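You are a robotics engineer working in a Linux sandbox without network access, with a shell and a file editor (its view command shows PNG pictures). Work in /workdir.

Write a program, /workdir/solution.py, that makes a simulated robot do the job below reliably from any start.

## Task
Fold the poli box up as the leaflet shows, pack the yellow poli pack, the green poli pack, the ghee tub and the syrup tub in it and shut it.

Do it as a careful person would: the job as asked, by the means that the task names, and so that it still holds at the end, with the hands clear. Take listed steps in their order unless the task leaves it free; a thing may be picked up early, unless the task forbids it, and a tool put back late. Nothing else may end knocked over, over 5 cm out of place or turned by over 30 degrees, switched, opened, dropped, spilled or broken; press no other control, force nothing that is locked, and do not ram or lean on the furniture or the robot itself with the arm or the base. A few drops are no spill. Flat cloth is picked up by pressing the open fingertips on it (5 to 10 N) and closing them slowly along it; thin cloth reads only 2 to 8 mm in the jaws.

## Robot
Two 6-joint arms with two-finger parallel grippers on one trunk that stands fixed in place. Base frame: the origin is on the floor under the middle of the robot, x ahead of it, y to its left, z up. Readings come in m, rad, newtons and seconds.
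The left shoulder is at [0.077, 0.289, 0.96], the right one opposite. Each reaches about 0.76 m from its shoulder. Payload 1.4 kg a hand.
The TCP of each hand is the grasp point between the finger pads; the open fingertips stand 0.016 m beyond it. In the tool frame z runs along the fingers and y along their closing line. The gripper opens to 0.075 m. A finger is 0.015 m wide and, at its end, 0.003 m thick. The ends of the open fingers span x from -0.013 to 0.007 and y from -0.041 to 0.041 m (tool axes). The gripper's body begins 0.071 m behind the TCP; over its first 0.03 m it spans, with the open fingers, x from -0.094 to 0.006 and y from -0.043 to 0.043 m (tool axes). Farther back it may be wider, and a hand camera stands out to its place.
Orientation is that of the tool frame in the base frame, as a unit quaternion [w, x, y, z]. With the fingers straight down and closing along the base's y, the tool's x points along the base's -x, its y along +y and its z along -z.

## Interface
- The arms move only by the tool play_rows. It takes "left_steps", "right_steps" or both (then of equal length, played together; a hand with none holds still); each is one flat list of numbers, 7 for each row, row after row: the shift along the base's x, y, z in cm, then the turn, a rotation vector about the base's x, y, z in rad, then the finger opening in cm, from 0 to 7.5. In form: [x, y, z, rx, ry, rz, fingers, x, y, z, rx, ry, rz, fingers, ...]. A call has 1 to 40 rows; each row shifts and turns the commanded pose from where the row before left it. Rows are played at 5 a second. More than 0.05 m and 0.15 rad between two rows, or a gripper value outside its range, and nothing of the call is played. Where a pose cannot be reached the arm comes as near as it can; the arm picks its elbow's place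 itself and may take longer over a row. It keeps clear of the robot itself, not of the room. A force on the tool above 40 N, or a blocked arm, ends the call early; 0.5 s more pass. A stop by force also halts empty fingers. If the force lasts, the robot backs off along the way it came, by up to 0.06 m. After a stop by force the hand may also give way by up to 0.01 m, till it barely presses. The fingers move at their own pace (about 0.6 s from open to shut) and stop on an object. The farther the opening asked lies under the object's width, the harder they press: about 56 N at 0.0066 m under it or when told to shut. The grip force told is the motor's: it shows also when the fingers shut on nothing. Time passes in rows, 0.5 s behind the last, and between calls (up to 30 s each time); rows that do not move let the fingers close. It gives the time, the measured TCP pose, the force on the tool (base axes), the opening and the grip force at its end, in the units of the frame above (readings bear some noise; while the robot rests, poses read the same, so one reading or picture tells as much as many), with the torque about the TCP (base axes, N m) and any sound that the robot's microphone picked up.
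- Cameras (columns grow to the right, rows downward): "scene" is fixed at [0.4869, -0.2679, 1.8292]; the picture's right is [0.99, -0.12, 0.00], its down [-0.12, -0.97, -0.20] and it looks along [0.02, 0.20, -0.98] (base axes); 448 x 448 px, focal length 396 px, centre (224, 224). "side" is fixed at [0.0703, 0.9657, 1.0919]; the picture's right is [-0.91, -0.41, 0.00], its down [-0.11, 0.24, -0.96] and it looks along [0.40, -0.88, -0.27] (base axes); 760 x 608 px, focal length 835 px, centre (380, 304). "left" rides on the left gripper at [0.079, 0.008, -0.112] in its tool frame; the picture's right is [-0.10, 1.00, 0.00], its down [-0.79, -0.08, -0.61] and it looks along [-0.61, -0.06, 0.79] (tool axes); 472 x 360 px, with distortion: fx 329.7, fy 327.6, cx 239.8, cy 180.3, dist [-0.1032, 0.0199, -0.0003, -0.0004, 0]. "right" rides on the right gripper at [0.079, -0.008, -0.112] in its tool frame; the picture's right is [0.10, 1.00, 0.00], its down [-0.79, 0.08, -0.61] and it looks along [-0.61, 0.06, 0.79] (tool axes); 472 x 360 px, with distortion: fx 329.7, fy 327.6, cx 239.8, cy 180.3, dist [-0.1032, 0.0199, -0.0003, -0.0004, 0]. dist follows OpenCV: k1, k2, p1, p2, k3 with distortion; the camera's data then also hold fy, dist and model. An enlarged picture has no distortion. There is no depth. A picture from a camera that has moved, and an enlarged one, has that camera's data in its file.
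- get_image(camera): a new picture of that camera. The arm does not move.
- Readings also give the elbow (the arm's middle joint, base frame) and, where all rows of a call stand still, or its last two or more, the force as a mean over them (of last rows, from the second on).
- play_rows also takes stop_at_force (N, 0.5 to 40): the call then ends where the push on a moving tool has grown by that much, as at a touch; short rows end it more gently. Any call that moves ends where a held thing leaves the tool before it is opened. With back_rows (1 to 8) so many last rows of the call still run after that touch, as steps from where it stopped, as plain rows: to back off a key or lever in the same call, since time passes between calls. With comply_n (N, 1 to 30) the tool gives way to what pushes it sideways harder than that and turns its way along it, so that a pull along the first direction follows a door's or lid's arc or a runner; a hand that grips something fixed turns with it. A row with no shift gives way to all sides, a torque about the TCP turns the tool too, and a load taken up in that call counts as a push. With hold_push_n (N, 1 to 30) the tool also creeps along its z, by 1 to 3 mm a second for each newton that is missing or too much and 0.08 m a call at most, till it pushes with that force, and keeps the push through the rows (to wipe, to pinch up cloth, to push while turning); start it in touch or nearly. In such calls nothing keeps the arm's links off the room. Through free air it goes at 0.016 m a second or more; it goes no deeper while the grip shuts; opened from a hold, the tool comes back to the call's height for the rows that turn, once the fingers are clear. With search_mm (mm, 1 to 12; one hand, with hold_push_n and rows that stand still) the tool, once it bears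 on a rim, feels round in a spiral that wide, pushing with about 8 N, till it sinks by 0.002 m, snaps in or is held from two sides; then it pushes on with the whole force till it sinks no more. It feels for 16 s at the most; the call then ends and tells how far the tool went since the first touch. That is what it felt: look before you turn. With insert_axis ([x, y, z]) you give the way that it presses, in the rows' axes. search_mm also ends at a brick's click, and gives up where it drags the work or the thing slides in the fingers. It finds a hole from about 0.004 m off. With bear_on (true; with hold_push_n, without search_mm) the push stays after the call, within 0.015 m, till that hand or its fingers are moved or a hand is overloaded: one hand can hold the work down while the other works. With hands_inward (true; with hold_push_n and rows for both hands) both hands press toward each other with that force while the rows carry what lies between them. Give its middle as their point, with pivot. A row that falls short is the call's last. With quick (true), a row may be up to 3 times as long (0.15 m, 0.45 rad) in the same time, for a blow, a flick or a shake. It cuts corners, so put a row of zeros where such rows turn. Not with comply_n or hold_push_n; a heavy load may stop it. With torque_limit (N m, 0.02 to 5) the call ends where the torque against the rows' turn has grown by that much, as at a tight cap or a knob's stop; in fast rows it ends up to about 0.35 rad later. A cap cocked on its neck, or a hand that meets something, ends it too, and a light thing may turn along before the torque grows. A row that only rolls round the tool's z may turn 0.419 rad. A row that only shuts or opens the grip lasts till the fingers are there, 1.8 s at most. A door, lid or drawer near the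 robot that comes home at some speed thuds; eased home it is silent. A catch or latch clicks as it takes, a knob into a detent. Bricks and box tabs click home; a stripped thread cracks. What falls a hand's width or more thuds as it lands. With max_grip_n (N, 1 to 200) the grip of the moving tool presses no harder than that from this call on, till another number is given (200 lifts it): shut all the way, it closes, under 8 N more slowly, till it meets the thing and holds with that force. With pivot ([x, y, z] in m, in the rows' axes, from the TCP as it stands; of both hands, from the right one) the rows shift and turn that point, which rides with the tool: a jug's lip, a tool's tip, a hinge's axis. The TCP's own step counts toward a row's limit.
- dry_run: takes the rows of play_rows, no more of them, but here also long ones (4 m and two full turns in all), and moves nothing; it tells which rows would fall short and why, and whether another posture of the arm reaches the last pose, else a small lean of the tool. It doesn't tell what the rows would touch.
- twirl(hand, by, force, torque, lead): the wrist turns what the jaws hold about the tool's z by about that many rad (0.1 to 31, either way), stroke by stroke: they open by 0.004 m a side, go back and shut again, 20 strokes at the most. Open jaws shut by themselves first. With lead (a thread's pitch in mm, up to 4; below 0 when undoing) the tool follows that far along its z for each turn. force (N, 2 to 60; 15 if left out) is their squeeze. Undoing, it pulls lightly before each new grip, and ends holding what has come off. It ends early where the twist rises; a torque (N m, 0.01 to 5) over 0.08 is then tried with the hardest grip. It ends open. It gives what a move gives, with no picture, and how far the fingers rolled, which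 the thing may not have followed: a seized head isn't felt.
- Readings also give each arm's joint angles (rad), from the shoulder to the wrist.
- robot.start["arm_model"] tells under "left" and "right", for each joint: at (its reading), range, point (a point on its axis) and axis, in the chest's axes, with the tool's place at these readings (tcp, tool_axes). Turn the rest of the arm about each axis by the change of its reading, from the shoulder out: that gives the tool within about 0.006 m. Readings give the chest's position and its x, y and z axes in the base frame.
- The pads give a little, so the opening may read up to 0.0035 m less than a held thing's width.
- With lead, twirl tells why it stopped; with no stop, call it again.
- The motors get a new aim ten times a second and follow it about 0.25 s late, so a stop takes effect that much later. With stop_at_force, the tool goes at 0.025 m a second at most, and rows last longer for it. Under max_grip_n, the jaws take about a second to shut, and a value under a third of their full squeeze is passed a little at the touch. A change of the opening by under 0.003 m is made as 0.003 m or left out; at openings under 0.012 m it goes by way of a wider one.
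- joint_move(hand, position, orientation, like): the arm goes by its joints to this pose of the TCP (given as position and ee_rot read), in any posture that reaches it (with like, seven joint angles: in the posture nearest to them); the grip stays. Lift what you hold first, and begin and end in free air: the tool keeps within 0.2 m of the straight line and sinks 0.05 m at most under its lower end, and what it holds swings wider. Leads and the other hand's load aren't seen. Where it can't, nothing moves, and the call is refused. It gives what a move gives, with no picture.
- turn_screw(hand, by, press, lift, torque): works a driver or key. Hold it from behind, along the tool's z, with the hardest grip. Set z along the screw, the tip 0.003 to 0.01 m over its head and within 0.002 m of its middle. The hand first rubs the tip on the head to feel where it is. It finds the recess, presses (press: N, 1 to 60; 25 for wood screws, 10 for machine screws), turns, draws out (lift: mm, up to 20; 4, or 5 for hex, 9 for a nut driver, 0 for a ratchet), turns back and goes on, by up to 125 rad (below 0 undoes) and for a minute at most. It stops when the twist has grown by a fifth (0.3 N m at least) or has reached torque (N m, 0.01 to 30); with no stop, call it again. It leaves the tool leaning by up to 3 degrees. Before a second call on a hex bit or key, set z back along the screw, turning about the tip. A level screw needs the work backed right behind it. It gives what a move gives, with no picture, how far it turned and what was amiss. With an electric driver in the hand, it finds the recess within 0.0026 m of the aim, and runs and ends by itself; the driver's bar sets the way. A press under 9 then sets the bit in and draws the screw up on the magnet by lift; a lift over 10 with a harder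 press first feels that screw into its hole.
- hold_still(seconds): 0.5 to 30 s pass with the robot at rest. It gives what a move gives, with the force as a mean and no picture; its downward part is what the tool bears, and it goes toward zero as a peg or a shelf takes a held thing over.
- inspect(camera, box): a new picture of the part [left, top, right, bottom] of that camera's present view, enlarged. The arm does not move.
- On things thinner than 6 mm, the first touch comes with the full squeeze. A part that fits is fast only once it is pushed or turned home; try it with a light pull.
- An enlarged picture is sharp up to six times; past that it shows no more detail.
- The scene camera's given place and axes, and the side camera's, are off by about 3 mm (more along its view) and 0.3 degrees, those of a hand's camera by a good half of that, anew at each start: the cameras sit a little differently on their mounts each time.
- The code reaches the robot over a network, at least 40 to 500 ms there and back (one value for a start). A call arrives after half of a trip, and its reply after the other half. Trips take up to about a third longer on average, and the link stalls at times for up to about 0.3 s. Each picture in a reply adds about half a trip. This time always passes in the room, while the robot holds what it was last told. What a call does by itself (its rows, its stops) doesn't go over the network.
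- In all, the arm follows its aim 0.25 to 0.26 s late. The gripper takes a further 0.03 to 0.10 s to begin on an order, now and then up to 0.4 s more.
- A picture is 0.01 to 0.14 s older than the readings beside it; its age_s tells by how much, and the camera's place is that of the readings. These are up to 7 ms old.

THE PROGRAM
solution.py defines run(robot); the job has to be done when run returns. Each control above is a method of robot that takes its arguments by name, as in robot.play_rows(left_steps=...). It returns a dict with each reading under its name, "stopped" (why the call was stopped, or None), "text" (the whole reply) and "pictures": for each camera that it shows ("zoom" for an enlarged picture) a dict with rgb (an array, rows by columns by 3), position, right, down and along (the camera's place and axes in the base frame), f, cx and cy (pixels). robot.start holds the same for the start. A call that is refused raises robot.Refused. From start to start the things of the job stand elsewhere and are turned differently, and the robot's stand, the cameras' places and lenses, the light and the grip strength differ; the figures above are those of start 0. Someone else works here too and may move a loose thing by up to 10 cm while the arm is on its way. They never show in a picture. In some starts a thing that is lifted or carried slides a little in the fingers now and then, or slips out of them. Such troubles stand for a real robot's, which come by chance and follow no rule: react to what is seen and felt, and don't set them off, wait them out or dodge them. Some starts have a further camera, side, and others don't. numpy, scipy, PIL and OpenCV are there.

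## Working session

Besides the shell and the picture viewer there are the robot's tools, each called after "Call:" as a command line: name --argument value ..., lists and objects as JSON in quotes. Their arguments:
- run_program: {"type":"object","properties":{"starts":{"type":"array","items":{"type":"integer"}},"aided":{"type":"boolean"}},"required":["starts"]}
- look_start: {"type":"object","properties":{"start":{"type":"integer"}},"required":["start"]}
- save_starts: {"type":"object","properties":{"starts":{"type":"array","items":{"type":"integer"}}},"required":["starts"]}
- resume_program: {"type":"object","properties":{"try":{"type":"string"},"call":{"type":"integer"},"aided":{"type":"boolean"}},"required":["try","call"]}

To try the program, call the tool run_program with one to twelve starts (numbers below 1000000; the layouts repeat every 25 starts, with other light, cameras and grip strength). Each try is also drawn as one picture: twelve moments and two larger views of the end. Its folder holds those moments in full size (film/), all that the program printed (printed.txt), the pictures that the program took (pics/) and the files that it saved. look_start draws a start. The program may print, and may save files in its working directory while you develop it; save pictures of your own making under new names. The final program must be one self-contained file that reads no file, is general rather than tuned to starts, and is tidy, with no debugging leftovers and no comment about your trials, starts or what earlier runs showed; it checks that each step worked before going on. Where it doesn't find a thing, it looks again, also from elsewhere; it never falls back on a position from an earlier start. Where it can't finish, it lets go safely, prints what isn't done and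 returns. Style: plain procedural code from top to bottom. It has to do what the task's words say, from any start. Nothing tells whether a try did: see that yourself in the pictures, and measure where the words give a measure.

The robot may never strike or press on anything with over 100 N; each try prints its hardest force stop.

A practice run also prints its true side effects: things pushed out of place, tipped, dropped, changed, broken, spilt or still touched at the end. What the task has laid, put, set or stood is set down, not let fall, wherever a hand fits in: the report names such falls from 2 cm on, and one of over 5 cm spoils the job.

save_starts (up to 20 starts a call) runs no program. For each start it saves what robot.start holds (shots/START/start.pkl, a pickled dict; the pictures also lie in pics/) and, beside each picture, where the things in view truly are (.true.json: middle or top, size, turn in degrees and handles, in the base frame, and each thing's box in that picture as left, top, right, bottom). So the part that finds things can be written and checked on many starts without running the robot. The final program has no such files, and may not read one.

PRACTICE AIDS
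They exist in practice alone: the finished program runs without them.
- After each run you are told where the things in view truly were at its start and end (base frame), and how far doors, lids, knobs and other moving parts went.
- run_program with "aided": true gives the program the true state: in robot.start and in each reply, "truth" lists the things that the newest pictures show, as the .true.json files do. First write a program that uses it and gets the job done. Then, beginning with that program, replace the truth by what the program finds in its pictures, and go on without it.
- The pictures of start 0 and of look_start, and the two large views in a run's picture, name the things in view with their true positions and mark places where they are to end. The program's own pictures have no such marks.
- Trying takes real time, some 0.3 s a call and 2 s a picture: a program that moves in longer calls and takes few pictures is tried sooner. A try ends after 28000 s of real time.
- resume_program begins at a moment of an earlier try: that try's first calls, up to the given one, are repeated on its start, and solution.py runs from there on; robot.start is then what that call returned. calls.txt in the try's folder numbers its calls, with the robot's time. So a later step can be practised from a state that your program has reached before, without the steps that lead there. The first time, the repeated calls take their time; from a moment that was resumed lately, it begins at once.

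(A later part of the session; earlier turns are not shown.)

```bash
cd /workdir && cat dev/65_shut.py dev/70_run.py dev/50_fold.py dev/52_pry.py
```

```text
# ---------------------------------------------------------------- shutting

def shut_stroke(x, flip, lean, side):
    """The open fingers straddle the lid's end: the rear one draws the lid down, the front one tucks the flap in."""
    rest = S["angles"]["back wall"] + S["angles"]["lid"]

    def pose(total, length, pitch, off=0.0, down=0.0, tuck=0.0):
        point, normal = on_lid(x, length, lid_state(total))
        axes = turn(EX, pitch) @ turn(EY, side) @ facing(EY, flip)
        tip = point - normal * (off + 1.5)
        held = tool(tip, axes, 75, (0, flip * 39, TIP), normal * down)
        return (*held[:3], held[3] + exerting(held, tip - 78 * flip * axes[:, 1], np.cross(EX, -normal) * -tuck)[3])

    draw = []
    for total in np.linspace(rest, 160, 8):
        pitch = np.interp(total, (rest, 160), (lean, -2))
        overhang = np.radians(max(0.0, pitch + 90 - total))
        draw.append(pose(total, np.interp(total, (110, 160), (183 - 24 * np.cos(overhang), 150)), pitch, 24 * np.sin(overhang), 0.5))
    start = (draw[0][0] + box_axes()[:, 1] * 0.035, *draw[0][1:])
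    tuck = [pose(160, 129, -2, down=2), pose(160, 116, 0, down=2, tuck=7), pose(160, 104, 2, down=2, tuck=11), pose(165, 104, 7, down=2, tuck=11),
            pose(170, 104, 12, down=2, tuck=11)]
    press = [pose(171, 112, 10, down=3), pose(171, 132, 2, down=4), pose(176, 132, 0, down=6), pose(180, 132, 0, down=8)]
    return [start] + draw, tuck, press


def backing_options():
    options = []
    for x in (-30, 0, 30):
        for lean in (0, 8, 16):
            for side in (-25, 0, 25):
                for roll in (-30, 0, 30, 150, 180, 210):
                    axes = turn(EX, -lean) @ turn(EY, side) @ turn(EZ, roll) @ DOWN
                    pose = tool((x, 103, 38), axes, 0, force=-EY * 10)
                    options += [(max(0, lean - 8) + abs(side) / 8 + (roll % 180 > 0), hand, [pose], (0, 1, 3)) for hand in HANDS]
    return options


def shut_job():
    works = []
    for x in (-30, 0, 30):
        for flip in (-1, 1):
            for lean in (0, 18, 35):
                for side in (-20, 0, 20):
                    draw, tuck, press = strokes = shut_stroke(x, flip, lean, side)
                    works += [(lean / 6 + abs(side) / 2 + abs(x) / 15, hand, [draw[0], draw[3], draw[5], *tuck[::2], press[-1]], strokes) for hand in HANDS]
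    rest = S["angles"]["back wall"] + S["angles"]["lid"]
    return works, [], backing_options, [], *[lid_state(a) for a in np.linspace(rest, 180, 5)]


def shut_lid(hand, strokes, hold):
    draw, tuck, press = strokes
    backing, rest = (*hold[2][0][:3], NO_LOAD), dict(S["angles"])
    behind = (backing[0] + box_axes()[:, 1] * 0.02, *backing[1:])
    travel(hand, draw[0], 200, "box")
    move(hand, *draw[1:], step=10)
    S["angles"].update(lid_state(160))
    travel(other(hand), behind, 110)
    S["angles"] = rest
    move(other(hand), backing, step=5)
    work(hand, tuck + press, hold)
    move(hand, (*press[-1][:3], NO_LOAD), raised(press[-1], 110), step=6)
    move(other(hand), backing, behind, step=5)


def flush_job():
    """One fingertip presses the lid down till the other one comes to rest on the front wall."""
    works = []
    for flip in (-1, 1):
        for lean in (-35, -18, 0, 18, 35):
            axes = turn(EY, lean) @ facing(EY, flip)
            poses = [tool((0, -78, z + abs(lean) / 12), axes, 28, force=-EZ * force) for z, force in ((100, 0), (52, 2), (51, 14))]
            works += [(abs(lean) / 3, hand, poses, poses) for hand in HANDS]
    return works, []


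def shut_box():
    for _ in range(6):
        ajar = 180 - S["angles"]["back wall"] - S["angles"]["lid"]
        if ajar < 2:
            return
        attempt(*((flush_job, press_down) if ajar < 14 else (shut_job, shut_lid)), {"back wall": 88.0, "lid": 93.0, "lid flap": 87.0}, 44)
    raise Trouble("the lid does not stay shut")


def tray_home():
    """Put the tray back where it stood; if the box is in the way, slide that off first."""
    def off(poses):
        return np.linalg.norm((poses - S["home"]) * WAY, axis=-1)

    for _ in range(4):
        if off(S["tray"]) < 0.018:
            return
        try:
            trays, _, route = ways("tray")
            if off(trays).min() > 0.025:
                boxes, lengths, route = ways("box")
                lane = distances(fill([footprint(S["tray"] + (S["home"] - S["tray"]) * s, TRAY) for s in np.linspace(0, 1, 9)]))
                room = np.minimum(lane[cells(placed(shape_of("box"), boxes))].min(1), 25)
                slide("box", route(boxes[(room - 30 * lengths).argmax()]))
            else:
                slide("tray", route(S["home"]))
        except Setback as reason:
            recover(reason)
            look_at("box")
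    if off(S["tray"]) > 0.04:
        raise Trouble("the tray is not back in its place")


# ---------------------------------------------------------------- the job

def survey():
    """Find the blank, the tray, the goods and what else is on the table, and calibrate the arms and cameras."""
    first = camera_of(S["robot"].start["pictures"]["scene"])
    cams = [dict(first, hidden=robot_mask(first))]
    S["flat edges"], S["edges"] = flat_edges(), box_edges()
    retract()
    for _ in range(4):
        S["scene"] = scene_picture()
        cams.append(S["scene"])
        S["box"] = find_blank(corrected(S["scene"]), TABLE)[0]
        read_room(cams)
        try:
            if calibrate(scene_picture(surroundings("box", 0.01))):
                break
        except Setback as reason:
            print("setback:", reason)
            let_go()
        cams = []
    else:
        raise Trouble("the flat blank cannot be measured")
    read_room([corrected(cam) for cam in cams])
    look_at("tray")
    S["home"] = S["tray"]
    cam = corrected(scene_picture(surroundings("tray", 0.01)))
    for name in GOODS:
        S["goods"][name] = S["tray"] + [0, 0, 0.004, 0]
        if not measure(name, cam, 0.13, 90):
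            look_at(name)


STEPS = {"look round": survey, "fold up the sides": fold_sides, "fold in the ears": fold_ears, "lock the front wall": fold_front,
         "fold the lid": fold_lid, "pack the goods": pack_goods, "shut the box": shut_box}


def run(robot):
    begin(robot)
    left = list(STEPS)
    try:
        while left:
            STEPS[left[0]]()
            left.pop(0)
    except (Trouble, Setback, robot.Refused) as reason:
        print("Stopped, as", reason, "- not done:", ", ".join(left))
    try:
        let_go()
        if "home" in S:
            tray_home()
    except (Trouble, Setback, robot.Refused) as reason:
        print("Not tidied up:", reason)


# ---------------------------------------------------------------- folding

TORQUE = 1.6  # what a crease needs to go on folding, N mm for each mm of its length
OVERFOLD = 152.0  # folded this far, a crease comes back to about a right angle


def springs_back_to(angle):
    return max(0.0, 0.62 * (angle - 13))


def on_panel(name, point, angle=None):
    """Where a point of the flat blank is now, or would be with its panel at this angle."""
    point = np.asarray(point, float)
    while name != "base":
        parent, hinge, axis, _ = PANELS[name]
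        hinge = np.array([*hinge, CARD / 2])
        point = turn(axis, S["angles"][name] if angle is None else angle) @ (point - hinge) + hinge
        name, angle = parent, None
    return point


def facing(out, flip):
    """Tool axes with the fingers straight down, closing along a direction."""
    return np.array([cross(flip * out, -EZ), flip * out, -EZ]).T


def pad_corner(axes, side, opening):
    """The lowest corner of a finger's pad, in the tool frame."""
    return np.array([np.clip(-60 * axes[2, 0], -6.3, 6.3), side * opening / 2, TIP])


def holds_at(places, press, push=(0, 0, 0)):
    """A function that gives the options for pressing the blank on the table with shut fingers, at places (cost, x, y)."""
    tilts = ((0, 0), (15, -15), (15, 15), (22, 0), (32, -15), (32, 15), (35, 0), (46, 0))
    costs, heights, leans = (np.array(column) for column in zip(*(
        (tilt / 12 + abs(sway) / 15 + abs(roll) / 60, CARD + 2 + tilt / 15, turn(EY, -tilt) @ turn(EX, sway) @ turn(EZ, roll) @ DOWN)
        for tilt, sway in tilts for roll in (-90, -45, 0, 45, 90))))

    def options():
        found, force = [], box_axes() @ push - EZ * press
        for hand in HANDS:
            for cost, x, y in places:
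                axes = turn(EZ, heading(hand, to_world([x, y, 0]))) @ leans
                arms = axes[:, :, 2] * TIP * MM
                poses = zip(to_world([x, y, 0]) + np.outer(heights * MM, EZ) - arms, axes, 0 * costs, np.c_[force + 0 * arms, cross(arms, force)])
                found += [(cost + more, hand, [pose], (press, 0.65, 0)) for more, pose in zip(costs, poses)]
        return found

    return options


def take_hold(hold):
    _, hand, (pose,), (press, *_) = hold
    loose = (*pose[:3], NO_LOAD)
    travel(hand, (pose[0] + EZ * 0.012, *loose[1:]), 90, "box")
    move(hand, loose, loaded(pose, -EZ * press), step=4)


def loaded(pose, force):
    """The pose with a force (base frame) at the fingertips."""
    return (*pose[:3], np.r_[force, np.cross(pose[1][:, 2] * TIP * MM, force)])


def work(hand, poses, hold, step=5.0):
    """Move one hand while the other holds the blank down and against its push."""
    path, last = [], S["aim"][hand]
    for pose in poses:
        path += line(last, pose, step)
        last = pose
    held = [loaded(hold[2][0], -hold[3][1] * pose[3][:3] * [1, 1, 0] - EZ * hold[3][0]) for pose in path]
    play({hand: path, hold[1]: held})


def pinch_and_turn(hand, strokes, hold, dwell=0.0):
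    come, fold, back, go = strokes
    if hold:
        take_hold(hold)
    travel(hand, come[0], 80, None if hold else "box")
    move(hand, come[1], step=8)
    play({hand: [come[2]] * 4})
    if not 0.8 < gap(hand) < 7:
        raise Setback("the pinch missed")
    move(hand, *fold, step=10)
    if dwell:
        S["reply"] = S["robot"].hold_still(seconds=dwell)
    move(hand, *back, step=10)
    play({hand: [go[0]] * 3})
    move(hand, go[1], step=12)


def roll_and_hold(hand, strokes, hold):
    """A crease that is held folded for a while springs back less."""
    pinch_and_turn(hand, strokes, hold, 5.0)


def attempt(job, action, expected, good=50):
    """Do a job once, get the hands clear, and see how near the panels have come to the angles that are expected."""
    try:
        (_, hand, _, strokes), hold = ready(job, good)
        action(hand, strokes, hold)
        park(hand)
        park(other(hand))
    except Setback as reason:
        recover(reason)
    look_at("box", expected)


def handiest(names, least, job):
    """One after the other, the panel that is easiest to work on of those that do not yet rest at the least angle."""
    for tries in range(3 * len(names) + 3):
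        left = [name for name in names if S["angles"][name] < least - 2 * (tries // len(names))]
        if not left:
            return
        yield max(left, key=lambda name: plan(*job(name))[0]) if left[1:] else left[0]
    raise Trouble("the " + left[0] + " will not stay folded")


def ears_of(side):
    return [name for name in PANELS if PANELS[name][0] == side]


def pry_poses(name, y, upright):
    """One fingertip bears on the base by the crease, while the other is squeezed against the side's edge and takes it up."""
    _, point, axis, _ = PANELS[name]
    out = np.cross(EZ, axis)
    side = np.sign(upright[:, 1] @ out)

    def pose(angle, off=0.0, up=0.0, load=1.0, spread=0.0):
        tip = on_panel(name, [139.6 * out[0], y, 0], angle) + out * off
        span = tip - [point[0] - 7 * out[0], y, CARD + angle / 28]
        axes, opening = turn(axis, np.degrees(np.arctan2(span[2], span @ out))) @ upright, np.linalg.norm(span)
        outer = turn(axis, angle) @ (EZ * min(angle / 13, 1) * TORQUE * 186 / 48 - out * 12) * (off == 0) - EZ * spread
        net = -(EZ * 20 + out * 4.5 * (off == 0)) * load
        return tool(tip - span + EZ * up, axes, opening, pad_corner(axes, -side, opening), net, np.cross(span * MM, outer))

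    down = [pose(0, 6, up=12, load=0), pose(0, 6, load=0), pose(0, 6, spread=5)]
    lift = [pose(0, spread=5)] * 4 + [pose(0, spread=1)] + [pose(a) for a in np.linspace(3, 27, 9)]
    return down, lift, [pose(27, 6, load=0.8), pose(20, 10, up=6, load=0)]


def pry_job(name):
    works = []
    for y in (-55, 0, 55):
        for flip in (-1, 1):
            for lean in (-30, -15, 0, 15, 30):
                down, lift, away = strokes = pry_poses(name, y, turn(EX, lean) @ facing(EX, flip))
                works += [(abs(lean) / 2 + abs(y) / 30, hand, [down[0], lift[0], lift[-1], away[-1]], strokes) for hand in HANDS]
    return works, panels((name, *ears_of(name)))


def side_stroke(name, y, upright):
    """A pad goes under the edge of a side that stands off the table, takes it right over and lets it back."""
    _, point, axis, _ = PANELS[name]
    out, rest = np.cross(EZ, axis), S["angles"][name]
    side = np.sign(upright[:, 1] @ out)

    def pose(angle, under, share=0.0, push=0.0, off=0.0, down=0.0):
        wedge, opening = np.interp(angle, (35, 110), (15, -12)), np.interp(angle, (95, 140), (75, 30))
        axes, M = turn(axis, -wedge) @ upright, turn(axis, angle)
        past = np.clip((angle + wedge - 85) / 10, 0, 1)
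        tip = on_panel(name, [139.6 * out[0], y, 0], angle) - under * (turn(axis, max(angle, 90 - wedge)) @ out) + off * out
        torque = share * TORQUE * 186 * np.interp(angle, (40, 70, 135, 150), (1, 0.8, 0.9, 1.7))
        return tool(tip, axes, opening, pad_corner(axes, side, opening), M @ (EZ * torque / (48 - under * past) - out * push) - EZ * down)

    gap = min(49.5 * np.sin(np.radians(rest)), 15.0)
    stroke = [pose(rest, -12, off=11), pose(rest, gap, off=10, down=3 * (gap < 15)),
              pose(rest, gap, 0, 2, down=2 * (gap < 15)), pose(rest + 3, gap, 0.2, 4 * (gap < 15))]
    stroke += [pose(a, np.interp(a, (50, 85), (gap, 15)), min(1.0, (a - rest) / (rest / 0.62 + 13 - rest)), np.interp(a, (25, 55), (4, 2.5)))
               for a in np.linspace(rest + 13, OVERFOLD + 6, 12)]
    return stroke + [pose(a, 15, (a - 90) / 85, 1) for a in (135, 115, 95)] + [pose(85, 4, off=12)]


def side_job(name):
    sign = np.sign(PANELS[name][1][0])
    works = []
    for y in (-70, -35, 0, 35, 70):
        for flip in (-1, 1):
            for lean in (-30, -15, 0, 15, 30):
                stroke = side_stroke(name, y, turn(EX, lean) @ facing(EX, flip))
                works += [(abs(lean) / 3 + abs(y) / 30, hand, [stroke[k] for k in (1, 4, 7, 10, 13, 15)], stroke) for hand in HANDS]
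    places = [(max(0, -sign * x - 20) / 5 + abs(y) / 40, x, y) for x in sign * np.array([-55, -35, -15]) for y in (-85, -55, -20, 20, 55, 85)]
    solids = panels() + panels(**{name: 120}) + panels(**{name: OVERFOLD})
    return works, panels((name, *ears_of(name))), holds_at(places, 15, (sign * 5, 0, 0)), solids


def pry(hand, strokes, hold):
    down, lift, away = strokes
    travel(hand, down[0], 70, "box")
    move(hand, *down[1:], step=6)
    play({hand: [(p, R, 0.0, load) for p, R, _, load in lift]}, max_grip_n=14)
    S["aim"][hand] = (*S["aim"][hand][:2], gap(hand), S["aim"][hand][3])
    move(hand, *away, step=10, max_grip_n=200)


def lift_side(hand, stroke, hold):
    take_hold(hold)
    travel(hand, stroke[0], 60)
    work(hand, stroke[1:16], hold)
    S["reply"] = S["robot"].hold_still(seconds=25)
    work(hand, stroke[16:], hold, 8)


def fold_sides():
    for name in handiest(SIDES, 85, side_job):
        if S["angles"][name] < 12:
            S["angles"][name] = 0.0
            attempt(lambda: pry_job(name), pry, {})
            S["angles"][name] = 7.0
        attempt(lambda: side_job(name), lift_side, {name: 88.0, **dict.fromkeys(ears_of(name), -15.0)}, 42)
```

```bash
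cd /workdir && cat dev/42_room.py dev/25_plan.py; cat tmp/ideal.py tmp/pv.py tmp/t33.py
```

```text
# ---------------------------------------------------------------- the room

LEAFLET = np.array([0.21, 0.185, 0.258])  # half its width, and how far back and up its sheet slopes
PACK, TUB, TRAY = np.array([62.5, 23, 13]), np.array([21, 21, 15.5]), np.array([130, 100, 6])  # half sizes, mm
LABEL = np.array([5.5, 5.0])  # the border about a pack's label
# in the order of packing: half size and place in the box
GOODS = {"yellow poli pack": (PACK, (0, -50)), "green poli pack": (PACK, (0, 4)),
         "ghee tub": (TUB, (-36, 54)), "syrup tub": (TUB, (36, 54))}


def robot_mask(cam):
    """What the robot covers in a picture of the scene camera."""
    mask = np.zeros(cam["rgb"].shape[:2], np.uint8)
    paint(mask, cam, np.array([(x, y, z) for x in (-0.06, 0.18) for y in (-0.44, 0.44) for z in (0.779, 0.9)]))
    for hand in HANDS:
        for middle, radius in zip(balls(hand, joints(hand), gap(hand)), RADII):
            size = (radius + 0.012 + 0.01 * (radius > 0.04)) * cam["f"] / ((middle - cam["position"]) @ cam["axes"][:, 2])
            cv2.circle(mask, project(cam, middle).round().astype(int).tolist(), int(size) + 1, 1, -1)
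    return mask > 0


def cells(points):
    """Indices of points in the table plan."""
    index = np.round((np.asarray(points)[..., :2] - PLAN[:2]) / PLAN[2]).astype(int)
    return tuple(np.moveaxis(np.clip(index, 0, np.array(PLAN[3:]) - 1), -1, 0))


def fill(outlines):
    """The cells of the table plan within polygons."""
    mask = np.zeros(PLAN[3:], np.uint8)
    for outline in outlines:
        cv2.fillPoly(mask, [np.round((np.asarray(outline)[:, :2] - PLAN[:2]) / PLAN[2]).astype(np.int32)[:, ::-1].copy()], 1)
    return mask > 0


def largest(mask):
    labels = ndimage.label(mask)[0]
    return mask & (labels == np.argmax(np.r_[0, np.bincount(labels.ravel())[1:]]))


def distances(mask):
    """How far (mm) each cell of the plan is from the marked ones."""
    return np.minimum(cv2.distanceTransform(np.uint8(~mask), cv2.DIST_L2, 5), 300) * PLAN[2] / MM


def rectangle(mask):
    """The pose of the least rectangle about cells of the plan, with its x along its length."""
    middle, size, degrees = cv2.minAreaRect((np.argwhere(mask) * PLAN[2] + PLAN[:2]).astype(np.float32))
    return np.array([*middle, S["box"][2], np.radians(degrees + 90 * (size[1] > size[0]))])


def footprint(pose, half):
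    return to_world(np.array([(1, 1, 0), (1, -1, 0), (-1, -1, 0), (-1, 1, 0)]) * half, pose)


def solid(pose, half):
    return block(pose[:3] + EZ * half[2] * MM, rot(EZ * pose[3]), half * MM)


def tray_solid():
    return solid(S["tray"], TRAY + [0, 0, 12])


def in_frame(pose, points):
    """Points (mm) in the frame of a thing."""
    return (points - pose[:3]) @ rot(EZ * pose[3]) / MM


def carrier(name):
    """What one of the goods lies on: the box, the tray or the table."""
    for thing, half in (("box", [90, 95]), ("tray", TRAY[:2])):
        if (np.abs(in_frame(S[thing], S["goods"][name][:3])[:2]) < half).all():
            return thing
    return "table"


def find_leaflet(cams, blank):
    """The middle of the foot of the leaflet's sheet and the way it faces, or None."""
    def rim(out):
        u, v = np.linspace(-0.95, 0.95, 14), np.linspace(0.05, 0.7, 6)
        sides = [np.c_[0 * v + sign * (1 + out), v, v] for sign in (-1, 1)]
        return np.vstack([np.c_[u, 0 * u - out, 0 * u + max(0, -out)], *sides]) * LEAFLET

    u, v = (g.ravel() for g in np.meshgrid(np.linspace(-0.8, 0.8, 6), [0.2, 0.45, 0.7]))
    inner, outer = np.vstack([rim(-0.025), rim(-0.06), np.c_[u, v, v] * LEAFLET]), np.vstack([rim(0.03), rim(0.12)])
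    maps = []
    for cam in cams:
        rgb = cam["rgb"].astype(np.float32) / S["paper"]["scene"]
        white = (rgb[..., 2] > 0.9 * rgb[..., 0]) & (rgb.min(2) > 0.55)
        white = ndimage.gaussian_filter(ndimage.binary_closing(white, iterations=2) * 2.0 - 1, 1.2)
        own = np.zeros(white.shape, np.uint8)
        cv2.fillConvexPoly(own, cv2.convexHull(project(cam, plan_points(TABLE)[blank]).astype(np.int32)), 1)
        maps.append(np.where(cam["hidden"], 0, np.where(own, -1, white)))
    white = np.pad(np.sum(maps, 0) / np.maximum(np.sum(np.array(maps) != 0, 0), 1), 1)

    def score(poses):
        c, s = np.cos(poses[:, 2:]), np.sin(poses[:, 2:])
        total = 0
        for sign, P in ((1, inner), (-1, outer)):
            world = np.stack([poses[:, :1] + c * P[:, 0] - s * P[:, 1], poses[:, 1:2] + s * P[:, 0] + c * P[:, 1], TABLE + P[:, 2] + 0 * c], -1)
            px = np.clip(project(cams[0], world).round().astype(int) + 1, 0, len(white) - 1)
            total = total + sign * white[px[..., 1], px[..., 0]].sum(1)
        return total

    poses = np.mgrid[0.25:1.0:0.02, -0.5:0.8:0.02, -2.2:0.3:0.08].reshape(3, -1).T
    for step in (0.005, 0.002, 0.002):
        poses = poses[score(poses).argmax()] + np.mgrid[-3:4, -3:4, -3:4].reshape(3, -1).T * step * np.array([1, 1, 4])
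    scores = score(poses)
    return poses[scores.argmax()] if scores.max() > 30 else None


def read_room(cams):
    """From pictures of the flat blank on its table: where the table is, and what stands on it."""
    blank = fill([to_world(np.c_[panel[3], np.zeros(len(panel[3]))]) for panel in PANELS.values()])
    views = np.array([plan_view(cam, TABLE) for cam in cams])
    seen = np.array([plan_view(dict(cam, rgb=~cam["hidden"] * np.float32(1)), TABLE) > 0.99 for cam in cams])
    view = ndimage.gaussian_filter(np.where(seen[-1, ..., None], views[-1], views[0]), (1, 1, 0)) + 4
    seen = seen.any(0)
    paper = S["paper"]["scene"] = np.median(view[blank & seen], 0)
    tint = np.log(view[..., ::2] / view[..., 1:2])
    ring = ndimage.binary_dilation(blank, iterations=12) & ~ndimage.binary_dilation(blank, iterations=3) & seen
    wood = np.median(tint[ring & (tint[..., 0] - tint[..., 1] > np.log(paper[0] / paper[2]) + 0.12)], 0)
    table = seen & (np.abs(tint - wood) < [0.11, 0.13]).all(-1) & (view[..., 1] > 0.22 * paper[1])
    table = ndimage.binary_opening(table | ndimage.binary_dilation(blank, iterations=2), iterations=2)
    labels = ndimage.label(table)[0]
    table &= np.bincount(labels.ravel())[labels] > 2500
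    sure = table & ~ndimage.binary_dilation(blank, iterations=3) | ndimage.binary_erosion(blank, iterations=12)
    top = fill([cv2.convexHull((np.argwhere(sure) * PLAN[2] + PLAN[:2]).astype(np.float32))[:, 0]])
    things = ndimage.binary_opening(top & seen & ~table & (np.abs(tint - wood) > 0.2).any(-1), iterations=5)
    teal = seen & top & (tint[..., 0] - np.log(paper[0] / paper[1]) < -0.3)
    S["tray"] = rectangle(teal & ndimage.binary_fill_holes(largest(ndimage.binary_closing(teal, iterations=3))))
    known = [footprint(S["tray"], TRAY)]
    leaflet = find_leaflet(cams, blank)
    if leaflet is not None:
        foot, M = np.array([*leaflet[:2], TABLE]), rot(EZ * leaflet[2])
        A, b = block(foot + M @ (LEAFLET * [0, 0.5, 0.5]), M, LEAFLET * [1, 0.55, 0.53])
        face = M @ unit([0, -LEAFLET[2], LEAFLET[1]])
        S["room"]["leaflet"] = np.vstack([A, face]), np.r_[b, face @ foot + 0.005]
        sheet = foot + np.array([(1, 0, 0), (1, 1, 1), (-1, 1, 1), (-1, 0, 0)]) * LEAFLET @ M.T
        eye = cams[0]["position"]
        known.append(eye + (sheet - eye) * (eye[2] - TABLE) / (eye[2] - sheet[:, 2:]))
    things = ndimage.binary_opening(things & ~ndimage.binary_dilation(fill(known), iterations=8), iterations=4)
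    trunk = np.linalg.norm(plan_points(0), axis=-1) < 0.11
    S["clutter"], S["top"] = distances(things | trunk), distances(~top)
    for hand, way in zip(HANDS, (EY, -EY)):  # beyond the table's ends there may be a wall
        S["room"][hand] = -way[None], np.array([-max(0.53, (plan_points(0)[top] @ way).max())])


def outline_points(angles, names=PANELS, step=15):
    """Points along the edges of the panels, in the box frame."""
    frames, points = panel_frames(angles), []
    for name in names:
        flat = np.vstack([along_outline(PANELS[name][3], step)[0], PANELS[name][3]])
        points.append(np.c_[flat, np.full(len(flat), CARD / 2)] @ frames[name][0].T + frames[name][1])
    return np.vstack(points)


def swept(states):
    return np.vstack([outline_points({**S["angles"], **state}, step=25) for state in states])


def placed(points, boxes):
    """Points of the box frame in the base frame, for each of many poses of the box."""
    c, s, (x, y, z) = np.cos(boxes[:, 3:]), np.sin(boxes[:, 3:]), np.asarray(points, float).T * MM
    return np.stack([c * x - s * y, s * x + c * y, z + 0 * c], -1) + boxes[:, None, :3]


def floor_room(name):
    """How far each cell of the plan is from what lies on the table, other than this thing and its load."""
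    outlines = [footprint(pose, GOODS[k][0]) for k, pose in S["goods"].items() if carrier(k) == "table"]
    if name != "tray":
        outlines.append(footprint(S["tray"], TRAY))
    else:
        lows = [to_world(points[points[:, 2] < 45]) for points in (outline_points(S["angles"], [panel], 5) for panel in PANELS)]
        outlines += [cv2.convexHull(low[:, :2].astype(np.float32))[:, 0] for low in lows if len(low)]
    return distances(fill(outlines))


def footing(name, poses, shapes=()):
    """How well the table bears the box or the tray at many poses: 10 is safe. A tipped box bears on the wall that is down."""
    def inside(*points):
        return S["top"][cells(placed([(*point, 0) for point in points], poses))].min(1)

    x, y = (80, 85) if name == "box" else (105, 75)
    margins = [inside((x, y), (x, -y), (-x, y), (-x, -y)) + 6, (inside((0, 80 * (name == "box"))) - 20) / 3]
    return np.min(margins + [inside((0, 185 * np.sign(shape["base"]))) / 2 for shape in shapes if "base" in shape], 0)


def elbow_room(name, poses, points, floor=None, shapes=()):
    """How far (mm) points of the box or the tray keep from all else, and no more than its footing, at many poses."""
    world, floor = placed(points, poses), floor_room(name) if floor is None else floor
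    gaps = [floor[cells(world[:, points[:, 2] < 45])].min(1), S["clutter"][cells(world[:, points[:, 2] < 120])].min(1),
            footing(name, poses, shapes)]
    gaps += [(A @ world.swapaxes(1, 2) - b[:, None]).max(1).min(1) / MM for A, b in (SHELF, *S["room"].values())]
    return np.min(gaps, 0)


# ---------------------------------------------------------------- keeping clear
# The arms are modelled as balls, obstacles as convex solids (A, b), which hold the points x with A x <= b.

# x, y, z and radius in the tool frame (mm); a finger's y counts from its pad
FINGER_BALLS = np.array([
    (-1, 2, 11, 5), (3, 3, -2, 5), (-17, 3, -1, 6), (2, 5, -20, 7), (-31, 5, -19, 8), (0, 7, -40, 9), (-24, 7, -42, 12),
    (-48, 7, -36, 10), (-70, 8, -52, 11), (-88, 9, -58, 11), (-6, 11, -60, 14)], float)
HAND_BALLS = np.array([
    (-10, 30, -80, 20), (-10, -30, -80, 20), (-80, 32, -76, 22), (-80, -32, -76, 22), (-44, 24, -80, 24), (-44, -24, -80, 24),
    (-44, 0, -118, 33), (-74, 0, -98, 20), (88, 0, -113, 24), (48, 0, -119, 12), (12, 0, -124, 12)], float)
RADII = MM * np.r_[FINGER_BALLS[:, 3], FINGER_BALLS[:, 3], HAND_BALLS[:, 3], 35, 42, 50, 36, 36, 36, 42, 58, 58, [42] * 5]
UPPER = -5  # the last balls are the upper arm's
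TIP_BALLS = [0, len(FINGER_BALLS)]
BIG_BALLS = np.r_[TIP_BALLS, 6, 6 + len(FINGER_BALLS), np.flatnonzero(RADII > 0.0125)]
FRONT_BALLS = np.arange(2 * len(FINGER_BALLS) + len(HAND_BALLS))
PARKED = np.array([-0.5, -0.55, 1.28, 1.45, np.pi / 2, 0.0])


def other(hand):
    return HANDS[1 - HANDS.index(hand)]


def block(centre, axes, half):
    A = np.vstack([axes.T, -axes.T])
    return A, A @ centre + np.r_[half, half]


SHELF = block(np.array([0.06, 0, 0.841]), np.eye(3), [0.12, 0.438, 0.063])


def slab(name, frames):
    """A panel of the box as an obstacle."""
    outline = cv2.convexHull(np.array(PANELS[name][3], np.float32))[:, 0].astype(float)
    sides = np.roll(outline, -1, 0) - outline
    A = np.vstack([np.c_[sides[:, 1], -sides[:, 0], 0 * sides[:, 0]] / np.linalg.norm(sides, axis=1)[:, None], EZ, -EZ])
    b = np.r_[(A[:-2, :2] * outline).sum(1), CARD, 0] * MM
    R, t = frames[name]
    A = A @ (box_axes() @ R).T
    return A, b + A @ to_world(t)


def panels(skip=(), **changes):
    """The raised panels as obstacles."""
    frames = panel_frames({**S["angles"], **changes})
    return [slab(name, frames) for name, (R, t) in frames.items() if name not in skip and (R[2, 2] < 0.99 or t[2] > 8)]


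def sweeping(states, touched=(), skip=()):
    """The panels as obstacles that change from pose to pose; the fingers may meet those that are touched."""
    frames = [panel_frames({**S["angles"], **state}) for state in states]
    raised = [name for name in PANELS if name not in skip and any(f[name][0][2, 2] < 0.99 or f[name][1][2] > 8 for f in frames)]
    slabs = {name: [np.array(a) for a in zip(*(slab(name, f) for f in frames))] for name in raised}
    return [(A, b, 2 * len(FINGER_BALLS) * (name in touched)) for name, (A, b) in slabs.items()]


def balls(hand, q, opening, cal=None):
    """The middles of the arm's balls, at one or many sets of joint angles."""
    p, R, points, axes = forward(hand, q, cal)
    finger = FINGER_BALLS[:, :3] + np.asarray(opening, float)[..., None, None] / 2 * EY
    local = np.concatenate([finger, finger * [1, -1, 1], HAND_BALLS[:, :3] + 0 * finger[..., :1, :]], -2) * MM
    elbow, knuckle, wrist = (points[..., k, :] for k in (2, 3, 4))
    above = cross(knuckle - elbow, axes[..., 1, :]) / FOREARM
    links = [wrist, wrist - S["feet"][hand][1] * 0.066 * axes[..., 4, :], knuckle + 0.15 * (wrist - knuckle)]
    links += [knuckle + (elbow - knuckle) * s + max(0.018, 0.04 * s * (s < 1)) * above for s in (0.15, 0.3, 0.45, 0.6, 0.8, 1)]
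    links += [elbow + (points[..., 1, :] - elbow) * s for s in (0.15, 0.4, 0.65, 0.9, 1.15)]
    return np.concatenate([p[..., None, :] + local @ np.swapaxes(R, -1, -2), np.stack(links, -2)], -2)


def distance(middles, solid):
    A, b, first = (*solid, 0)[:3]
    return ((A @ middles[..., first:UPPER, :].swapaxes(-1, -2) - b[..., None]).max(-2) - RADII[first:UPPER]).min(-1)


def squares(a, b):
    """The squared distances between two sets of points."""
    return (a * a).sum(-1)[..., None] + (b * b).sum(-1)[..., None, :] - 2 * a @ b.swapaxes(-1, -2)


def stacked(paths):
    return [np.array([[pose[k] for pose in path] for path in paths]) for k in range(4)]


def assess(hand, p, R, opening, load, solids):
    """For paths of equal length: the least clearance (mm), and the balls as they stand and as they are commanded."""
    q, room = inverse(hand, p, R)
    loaded_q = q + (jacobian(hand, q) @ load[..., None])[..., 0] / STIFFNESS
    command = loaded_q - S["cal"][hand][:6]
    room = np.minimum(room, joint_room(hand, command))
    middles, sent = balls(hand, q, opening), balls(hand, command, opening, AS_READ)
    height, index = middles[..., 2] - RADII - TABLE, cells(middles)
    own = np.sqrt(squares(middles[..., UPPER + 1:, :], middles[..., FRONT_BALLS, :]).min(-2))
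    gaps = [(room - 0.03) * 0.25, (room > 0.03) - 0.5, 2 * (0.1 - np.linalg.norm(forward(hand, loaded_q)[0] - p, axis=-1)),
            np.delete(height, TIP_BALLS, -1).min(-1) + 0.012, (own - RADII[FRONT_BALLS]).min(-1) - 0.05,
            np.where(height < 0.006, 2 * S["top"][index] * MM - 0.01, 1).min(-1),
            np.maximum(S["clutter"][index] * MM - RADII, height - 0.11).min(-1), distance(sent, SHELF) - 0.012]
    gaps += [distance(middles, solid) for solid in (SHELF, *S["room"].values(), *solids)]
    return np.min([g.min(1) for g in gaps], 0) / MM, np.stack([middles, sent], 2).reshape(len(p), -1, len(RADII), 3)


def apart(one, many):
    """The least distance (mm) between the balls of one path and those of each of many paths."""
    a, b = (np.float32(middles[..., BIG_BALLS, :] - [0.4, 0, TABLE]) for middles in (one, many))
    d = np.sqrt(np.abs(squares(a, b.reshape(-1, 3)).min(0))) - RADII[BIG_BALLS, None].astype(np.float32)
    return (d.min(0).reshape(b.shape[:-1]) - RADII[BIG_BALLS]).min((1, 2)) / MM


def rank(options, solids, least=0, enough=20):
    """Options are (cost, hand, path, details). Gives those that are clear, best first, with merit and balls."""
    ranked = []
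    for hand in HANDS:
        own = [option for option in options if option[1] == hand]
        if own:
            gaps, middles = assess(hand, *stacked([option[2] for option in own]), solids)
            ranked += [(min(g, enough) - option[0], option, m) for g, m, option in zip(gaps, middles, own) if g > least]
    return sorted(ranked, key=lambda entry: -entry[0])


def choose(works, holds):
    """The best pair of ranked options, one for each hand, in which the arms keep apart and the blank does not spin."""
    best = (-np.inf, None, None)
    for hand in HANDS:
        partners = [entry for entry in holds if entry[1][1] != hand]
        if not partners:
            continue
        merits, middles = np.array([entry[0] for entry in partners]), np.array([entry[2] for entry in partners])
        for merit, option, own in [entry for entry in works if entry[1][1] == hand][:40]:
            twist = np.abs([cross(p - middles[:, 0, 0], load[:3])[:, 2] + load[5] for p, _, _, load in option[2]]).max(0)
            total = merit + merits - 40 * np.maximum(twist - 0.2, 0)
            fit = np.flatnonzero((twist < 0.5) & (total + 30 > best[0]))[:250]
            if len(fit):
                gaps = apart(own[2 * partners[0][1][3][2]:], middles[fit])
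                total = np.where(gaps > 4, total[fit] + np.minimum(gaps, 30), -np.inf)
                if total.max() > best[0]:
                    best = total.max(), option, partners[fit[total.argmax()]][1]
    return best


def plan(works, obstacles, holds=None, hold_obstacles=(), *shapes):
    """The merit of the best way to do a job, and its options for the working hand and for the holding one.

    A job is the options and obstacles for the working hand, a function that gives the options for the holding
    hand, that hand's obstacles, and then the shapes through which the box passes.
    """
    ranked = rank(works, [*obstacles, tray_solid()])
    if not ranked or (elbow_room("box", S["box"][None], swept(shapes), None, shapes) if shapes else footing("box", S["box"][None])) < 3:
        return -np.inf, None, None
    return choose(ranked, rank(holds(), [*hold_obstacles, tray_solid()])) if holds else (ranked[0][0] + 50, ranked[0][1], None)


def standing(hand):
    p, R, opening, _ = S["aim"][hand]
    return balls(hand, inverse(hand, p, R)[0], opening)[None, None]


def travel(hand, pose, height=90, thing=None, **options):
    """Go up, across by the joints, and down to a pose, by the lowest way that is clear, if the thing is still there."""
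    start, rng = S["aim"][hand], np.random.default_rng(0)
    low, high = S["ranges"][hand].T + S["cal"][hand][:6] + [[0.04, 0.04, 0.42, 0.04, 0.04, 0.04], [-0.04] * 6]
    solids = [SHELF, *S["room"].values(), *(panels() if "box" in S else [])]
    lifts, best = height + np.array([0, 50, 110, 170]), (-np.inf, None)
    for k in range(300):
        ends = lifts[[k // 3] * 2] if k < 12 else rng.choice(lifts, 2)
        q0, q1 = (np.clip(inverse(hand, *raised(a, lift)[:2])[0], low, high) for a, lift in zip((start, pose), ends))
        middle = (q0 + q1) / 2
        via = (middle, middle - [0, 0.35, 0, -0.2, 0, 0], (middle + PARKED) / 2)[k % 3] + rng.normal(0, 0.3, 6) * (k >= 12)
        via = np.clip(via, low + 0.06, high - 0.06)
        across = swing(hand, q0, via, pose[2]) + swing(hand, via, q1, pose[2])
        p, R, opening, _ = (a[0] for a in stacked([across]))
        middles = balls(hand, inverse(hand, p, R)[0], opening)
        gaps = [distance(middles, solid).min() for solid in solids] + [(middles[..., 2] - RADII).min() - TABLE - 0.025]
        gaps += [(p @ A.T - b).max(-1).min() - 0.045 for A, b in solids if options.get("carrying")]
        clear = min(min(gaps) / MM, apart(middles, standing(other(hand)))[0], 25)
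        if clear > best[0] + 2:
            best = clear, line(start, pose_at(hand, q0, start[2])) + across
        if best[0] > 22 - k / 12:
            break
    if best[0] < 5:
        print("tight travel", hand, best[0])
    if thing:
        play({hand: best[1]})
        make_sure(thing)
    play({hand: best[1] * (not thing) + line(best[1][-1], pose, 25)}, **options)


def park(hand):
    """Lift the hand and put it out of the way."""
    goal = pose_at(hand, PARKED, S["aim"][hand][2])
    if np.linalg.norm(goal[0] - S["aim"][hand][0]) > MM:
        travel(hand, goal, 130)
    p, R = S["sent"][hand]
    if hand in S["unsure"] or np.linalg.norm(p - read_pose(hand)[0]) > 0.012:
        S["reply"] = S["robot"].joint_move(hand=hand, position=p.tolist(), like=S["reply"][hand + "_joint angles"],
                                           orientation=np.roll(Rotation.from_matrix(R).as_quat(), 1).tolist())
        S["unsure"].discard(hand)


def let_go():
    """From whatever state: take off all load, open the fingers, draw them back and park the hands."""
    for _ in range(4):
        try:
            for hand in sorted(HANDS, key=lambda hand: -S["aim"][hand][0][2]):
                p, R, opening, _ = S["aim"][hand]
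                if p[2] < TABLE + 0.3:
                    move(hand, (p, R, opening, NO_LOAD), max_grip_n=200)
                    opening = opening if gap(hand) < 1 else gap(hand) + 12
                    play({hand: [(p, R, opening, NO_LOAD)] * 3})
                    back = p + (EZ - 3 * R[:, 2]) * 0.01
                    if inverse(hand, back, R)[1] > 0.03:
                        move(hand, (back, R, opening, NO_LOAD), step=10)
                park(hand)
            return
        except Setback as reason:
            print("while drawing back:", reason)
    raise Trouble("the hands cannot get clear")


def retract():
    """Draw both hands up from where they start, and turn them aside."""
    paths = {}
    for hand in HANDS:
        high = np.r_[joints(hand)[0], PARKED[1:]]
        paths[hand] = swing(hand, joints(hand), high, 75.0) + swing(hand, high, PARKED, 75.0)
    play(paths)
    for hand in HANDS:
        park(hand)
import pickle,sys,glob,json,time,os
os.chdir('/workdir'); sys.path.insert(0,'tmp')
src=open('tmp/env.py').read()
if os.environ.get('SNAP'): src=src.replace("'dev/","'tmp/snap/")
exec(src)
import traceback
DBG['keep']=False
def save(tag): pass
def look_at(name,expected={}): S['angles'].update({k:(54 if k in EARS and DBG.get('half') and v>0 else v) for k,v in expected.items()} if not DBG.pop('failed',0) else {}); DBG['half']=0
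def make_sure(name): pass
def measure(*a): return True
def hand_picture(h): return None
def corrected(c): return c
@wrap('let_go')
def _(f): DBG['failed']=1; f()
@wrap('pinch_and_turn')
def _(f,hand,strokes,hold,dwell=0.):
    DBG['half']=np.linalg.norm(sum(rotvec(b[1]@a[1].T) for a,b in zip(strokes[1],strokes[1][1:])))<np.radians(125) and DBG.get('ear0'); f(hand,strokes,hold,dwell)
@wrap('ear_job')
def _(f,name): DBG['ear0']=S['angles'][name]<20; return f(name)
def setup_ideal(i):
    f=Fake(i); begin(f); S['box']=true_box(i); c=camera_of(f.start['pictures']['scene']); c['hidden']=robot_mask(c); cams=[c]
    S['paper']['scene']=None
    g=sorted(glob.glob(f'runs/053_start{i}/state_cal.pkl'))
    if g:
        d=pickle.load(open(g[-1],'rb'))[0]
        if 'first' in d: cams.append(d['scene'])
    read_room(cams); T=things(i)
    pk=[t for t in T if t['name']=='poli pack']; tb=[t for t in T if 'tub' in t['name']]
    S['home']=S['tray'].copy()
    if len(pk)==2 and len(tb)==2:
        pk.sort(key=lambda a:-np.linalg.norm(np.array(a['centre'])-np.mean([t['centre'] for t in tb],0)))
        for n,t in zip(list(GOODS)[:2]+[t['name'] for t in tb],pk+tb): S['goods'][n]=np.r_[t['centre'][:2],.744,np.radians(t['yaw'])]
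    else:
        print('goods guessed'); sg=1 if (rot(EZ*S['tray'][3])@EX)[0]>0 else -1
        for n,(x,y) in zip(GOODS,((85,0),(0,0),(-82,45),(-82,-45))): S['goods'][n]=np.r_[to_world((sg*x,y,4),S['tray']),S['tray'][3]+np.pi/2]
    for h in HANDS: S['aim'][h]=pose_at(h,PARKED,75.)
    class R:
        def hold_still(s,**k): return S['reply']
    S['robot']=R(); S['unsure']=set(); S['clicks']=2; S['rows']=0
def play(paths,carrying=False,**o):
    S['rows']+=max(map(len,paths.values()))
    B={}
    for h,path in paths.items():
        p,R,op,load=(a[0] for a in stacked([path])); q,room=inverse(h,p,R); B[h]=balls(h,q,op); fn=traceback.extract_stack()[-2:-6:-1]
        where='/'.join(f.name for f in fn)
        if room.min()<0.005: print('   !! reach',h,where,int(room.argmin()),len(path),np.degrees(q[room.argmin()]).round())
        for n,sol in {'shelf':SHELF,**S['room']}.items():
            d=distance(B[h],sol).min()/MM
            if d<-2: print('   !! hit',n,h,where,round(d))
        S['aim'][h]=path[-1]
    for h in HANDS: B.setdefault(h,standing(h)[0])
    n=max(len(b) for b in B.values()); a,b=(B[h][np.minimum(np.arange(n),len(B[h])-1)][:,BIG_BALLS] for h in HANDS)
    d=(np.linalg.norm(a[:,:,None]-b[:,None],axis=-1)-RADII[BIG_BALLS][:,None]-RADII[BIG_BALLS]).min()/MM
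    if d<-2: print('   !! arms',where,round(d))
def gap(h):
    n=traceback.extract_stack()[-2].name
    return {'roll_wall':8.5,'pack_one':44,'pry':55,'robot_mask':75}.get(n,2.)
_rp=read_pose
def read_pose(h): return S['sent'][h] if h in S['sent'] else _rp(h)
def dump_state(i,tag): pickle.dump({k:v for k,v in S.items() if k not in('robot','reply')},open(f'tmp/ideal/{i}_{tag}.pkl','wb'))
STAGES=['fold_sides','fold_ears','fold_front','fold_lid','pack_goods','shut_box','tray_home']
def go(i,first=0,last=7):
    setup_ideal(i)
    if first: S.update(pickle.load(open(f'tmp/ideal/{i}_{first}.pkl','rb')))
    print('=== layout',i,bx(S['box']),bx(S['tray']))
    for k in range(first,last):
        t=time.time()
        try: globals()[STAGES[k]]()
        except Trouble as e: print('TROUBLE',e); dump_state(i,'x'); return
        print('--',STAGES[k],'%.0fs'%(time.time()-t),'rows',S['rows'],flush=True); dump_state(i,k+1)
    print('DONE',i)
if __name__=='__main__' and len(sys.argv)>3:
    for i in sys.argv[3:]:
        sys.stdout=open(f'tmp/ideal/{i}.txt','w',buffering=1)
        try: go(int(i),int(sys.argv[1]),int(sys.argv[2]))
        except Exception: traceback.print_exc(file=sys.stdout)
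exec(open('/workdir/tmp/ideal.py').read().split("if __name__")[0])
def st(i,tag):
    setup_ideal(i); S.update(pickle.load(open(f'tmp/ideal/{i}_{tag}.pkl','rb'))); S['quarters']=[q for q in S['quarters'] if q!=2] or [0]
def pview(extra=(),tag='',dots=()):
    im=np.zeros((*PLAN[3:],3),np.uint8); im[S['top']>0]=(70,100,130); im[S['clutter']==0]=(0,0,200)
    P=plan_points(TABLE+.02)
    for A,b in S['room'].values():
        for z in (.15,.01):
            P[...,2]=TABLE+z; im[((P@A.T-b).max(-1)<0)]=(230,230,230) if z<.1 else (150,150,150)
    P[...,2]=.84; im[(P@SHELF[0].T-SHELF[1]).max(-1)<0]//=2
    def poly(p,c): cv2.polylines(im,[np.round((np.asarray(p)[:,:2]-PLAN[:2])/PLAN[2]).astype(np.int32)[:,::-1].copy()],True,c,1)
    for d in dots: im[cells(d)]=(255,0,255)
    fr=panel_frames(S['angles'])
    for k,(R,t) in fr.items(): poly(to_world(np.c_[PANELS[k][3],np.zeros(len(PANELS[k][3]))]@R.T+t),(200,255,255))
    poly(footprint(S['tray'],TRAY),(255,200,0)); poly(footprint(S['home'],TRAY),(120,90,0))
    for k,p in S['goods'].items(): poly(footprint(p,GOODS[k][0]),(0,255,255) if 'yel' in k else (0,255,0))
    for p in extra: poly(p,(255,0,255))
    for f,_ in S['feet'].values(): c=cells(f); cv2.circle(im,(int(c[1]),int(c[0])),int(.52/PLAN[2]),(255,255,255),1)
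    im=np.ascontiguousarray(im[::-1,::-1]); cv2.putText(im,tag,(3,14),0,.5,(255,0,255),1); return im
def grid(ims,n=2):
    while len(ims)%n: ims.append(ims[0]*0)
    cv2.imwrite('tmp/a.png',np.vstack([np.hstack(ims[k:k+n]) for k in range(0,len(ims),n)]))
exec(open('/workdir/tmp/pv.py').read())
ims=[]
for i in (5,6,9,19,15,3):
    st(i,'x'); trays,l,route=ways('tray'); print(i,len(trays),bx(S['tray']),elbow_room('tray',S['tray'][None],shape_of('tray')))
    ims.append(pview(tag=str(i),dots=[trays]))
grid(ims)
```

```bash
cd /workdir && export OMP_NUM_THREADS=1 && python3 tmp/t33.py; for i in 5 6 9 19 15 3; do echo; tail -n 14 tmp/ideal/$i.txt | cut -c1-170; done
```

```text
5 166 [679, -234, 42] [22.8]
6 289 [679, -223, 62] [10.2]
9 705 [718, -217, 122] [18.6]
19 396 [662, -226, 41] [10.2]
15 724 [653, -198, 135] [10.2]
3 702 [655, -128, 52] [22.8]

pinch_and_turn LF=50
  ready [493, 25, 82] merit 53 r c7 [-40, 246, 197] t49 r-26 l c0 [50, 20, 5] t0 r0 cpu 1
-- fold_lid 13s rows 3608
  slide box [493, 25, 82] -> [453, 25, 132]
  slide tray [679, -234, 42] -> [679, -234, 42]
  slide box [453, 25, 132] -> [453, 25, 132]
  slide tray [679, -234, 42] -> [679, -234, 42]
  slide box [453, 25, 132] -> [453, 25, 132]
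  slide tray [679, -234, 42] -> [679, -234, 42]
  slide box [453, 25, 132] -> [453, 25, 132]
  slide tray [679, -234, 42] -> [679, -234, 42]
  slide box [453, 25, 132] -> [453, 25, 132]
  slide tray [679, -234, 42] -> [679, -234, 42]
TROUBLE the yellow poli pack is not packed

pinch_and_turn LF=50
  ready [498, 11, 81] merit 54 r c7 [-40, 246, 197] t49 r-26 l c2 [0, 20, 5] t0 r85 cpu 1
-- fold_lid 10s rows 3348
  slide box [498, 11, 81] -> [478, 31, 91]
  slide tray [679, -223, 62] -> [679, -223, 62]
  slide box [478, 31, 91] -> [478, 31, 91]
  slide tray [679, -223, 62] -> [679, -223, 62]
  slide box [478, 31, 91] -> [478, 31, 91]
  slide tray [679, -223, 62] -> [679, -223, 62]
  slide box [478, 31, 91] -> [478, 31, 91]
  slide tray [679, -223, 62] -> [679, -223, 62]
  slide box [478, 31, 91] -> [478, 31, 91]
  slide tray [679, -223, 62] -> [679, -223, 62]
TROUBLE the yellow poli pack is not packed

  slide box [450, 56, 68] -> [450, 56, 28]
  ready [450, 56, 28] merit 65 l c2 [0, 246, 197] t43 r21 r c2 [0, -20, 6] t21 r-5 cpu 3
-- fold_lid 10s rows 3728
  slide box [450, 56, 28] -> [450, 56, 28]
  slide tray [718, -217, 122] -> [718, -217, 122]
  slide box [450, 56, 28] -> [450, 56, 28]
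  slide tray [718, -217, 122] -> [718, -217, 122]
  slide box [450, 56, 28] -> [450, 56, 28]
  slide tray [718, -217, 122] -> [718, -217, 122]
  slide box [450, 56, 28] -> [450, 56, 28]
  slide tray [718, -217, 122] -> [718, -217, 122]
  slide box [450, 56, 28] -> [450, 56, 28]
  slide tray [718, -217, 122] -> [718, -217, 122]
TROUBLE the yellow poli pack is not packed

  ready [503, -9, 81] merit 55 r c7 [-40, 246, 197] t49 r-28 l c3 [0, -20, 6] t21 r41 cpu 0
-- fold_lid 14s rows 3426
pack yellow poli pack r c6 [-252, -130, 14] t25 r51 r c0 [0, 50, 13] t18 r-43 -25 (-25, 2)
  slide box [503, -9, 81] -> [423, 11, 91]
  slide tray [662, -226, 41] -> [662, -226, 41]
  slide box [423, 11, 91] -> [423, 11, 91]
  slide tray [662, -226, 41] -> [662, -226, 41]
  slide box [423, 11, 91] -> [423, 11, 91]
  slide tray [662, -226, 41] -> [662, -226, 41]
  slide box [423, 11, 91] -> [423, 11, 91]
  slide tray [662, -226, 41] -> [662, -226, 41]
  slide box [423, 11, 91] -> [423, 11, 91]
  slide tray [662, -226, 41] -> [662, -226, 41]
TROUBLE the green poli pack is not packed

pack green poli pack l c0 [-166, -260, 14] t0 r59 l c0 [0, -4, 13] t0 r15 0 (0, 2)
pack ghee tub l c0 [-206, -348, 14] t0 r68 l c0 [36, -54, 13] t0 r106 0 (0, 2)
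pack syrup tub l c0 [-116, -343, 14] t0 r-111 l c0 [-36, -54, 13] t0 r110 0 (0, 2)
-- pack_goods 11s rows 4865
shut_lid BW=89 L=92 LF=87
  slide tray [433, 82, 125] -> [653, -198, 135]
  slide box [433, 399, 32] -> [393, 159, 152]
  ready [393, 159, 152] merit 51 l c10 [0, 97, 202] t20 r10 r c3 [-30, 103, 38] t26 r59 cpu 6
-- shut_box 7s rows 5331
  slide box [393, 159, 152] -> [393, 159, 152]
  slide box [393, 159, 152] -> [393, 159, 152]
  slide box [393, 159, 152] -> [393, 159, 152]
  slide box [393, 159, 152] -> [393, 159, 152]
TROUBLE the tray is not back in its place

setback: there is no room for it
pry 
  ready [401, 271, 36] merit 70 l c0 [-112, 0, 1] t3 r-27 None cpu 0
lift_side LS=87 LFE=-15 LBE=-15
setback: there is no room for it
pry 
  ready [401, 271, 36] merit 70 l c0 [-112, 0, 1] t3 r-27 None cpu 0
lift_side LS=87 LFE=-15 LBE=-15
setback: there is no room for it
pry 
  ready [401, 271, 36] merit 70 l c0 [-112, 0, 1] t3 r-27 None cpu 0
lift_side LS=87 LFE=-15 LBE=-15
setback: there is no room for it
TROUBLE the left side will not stay folded
```

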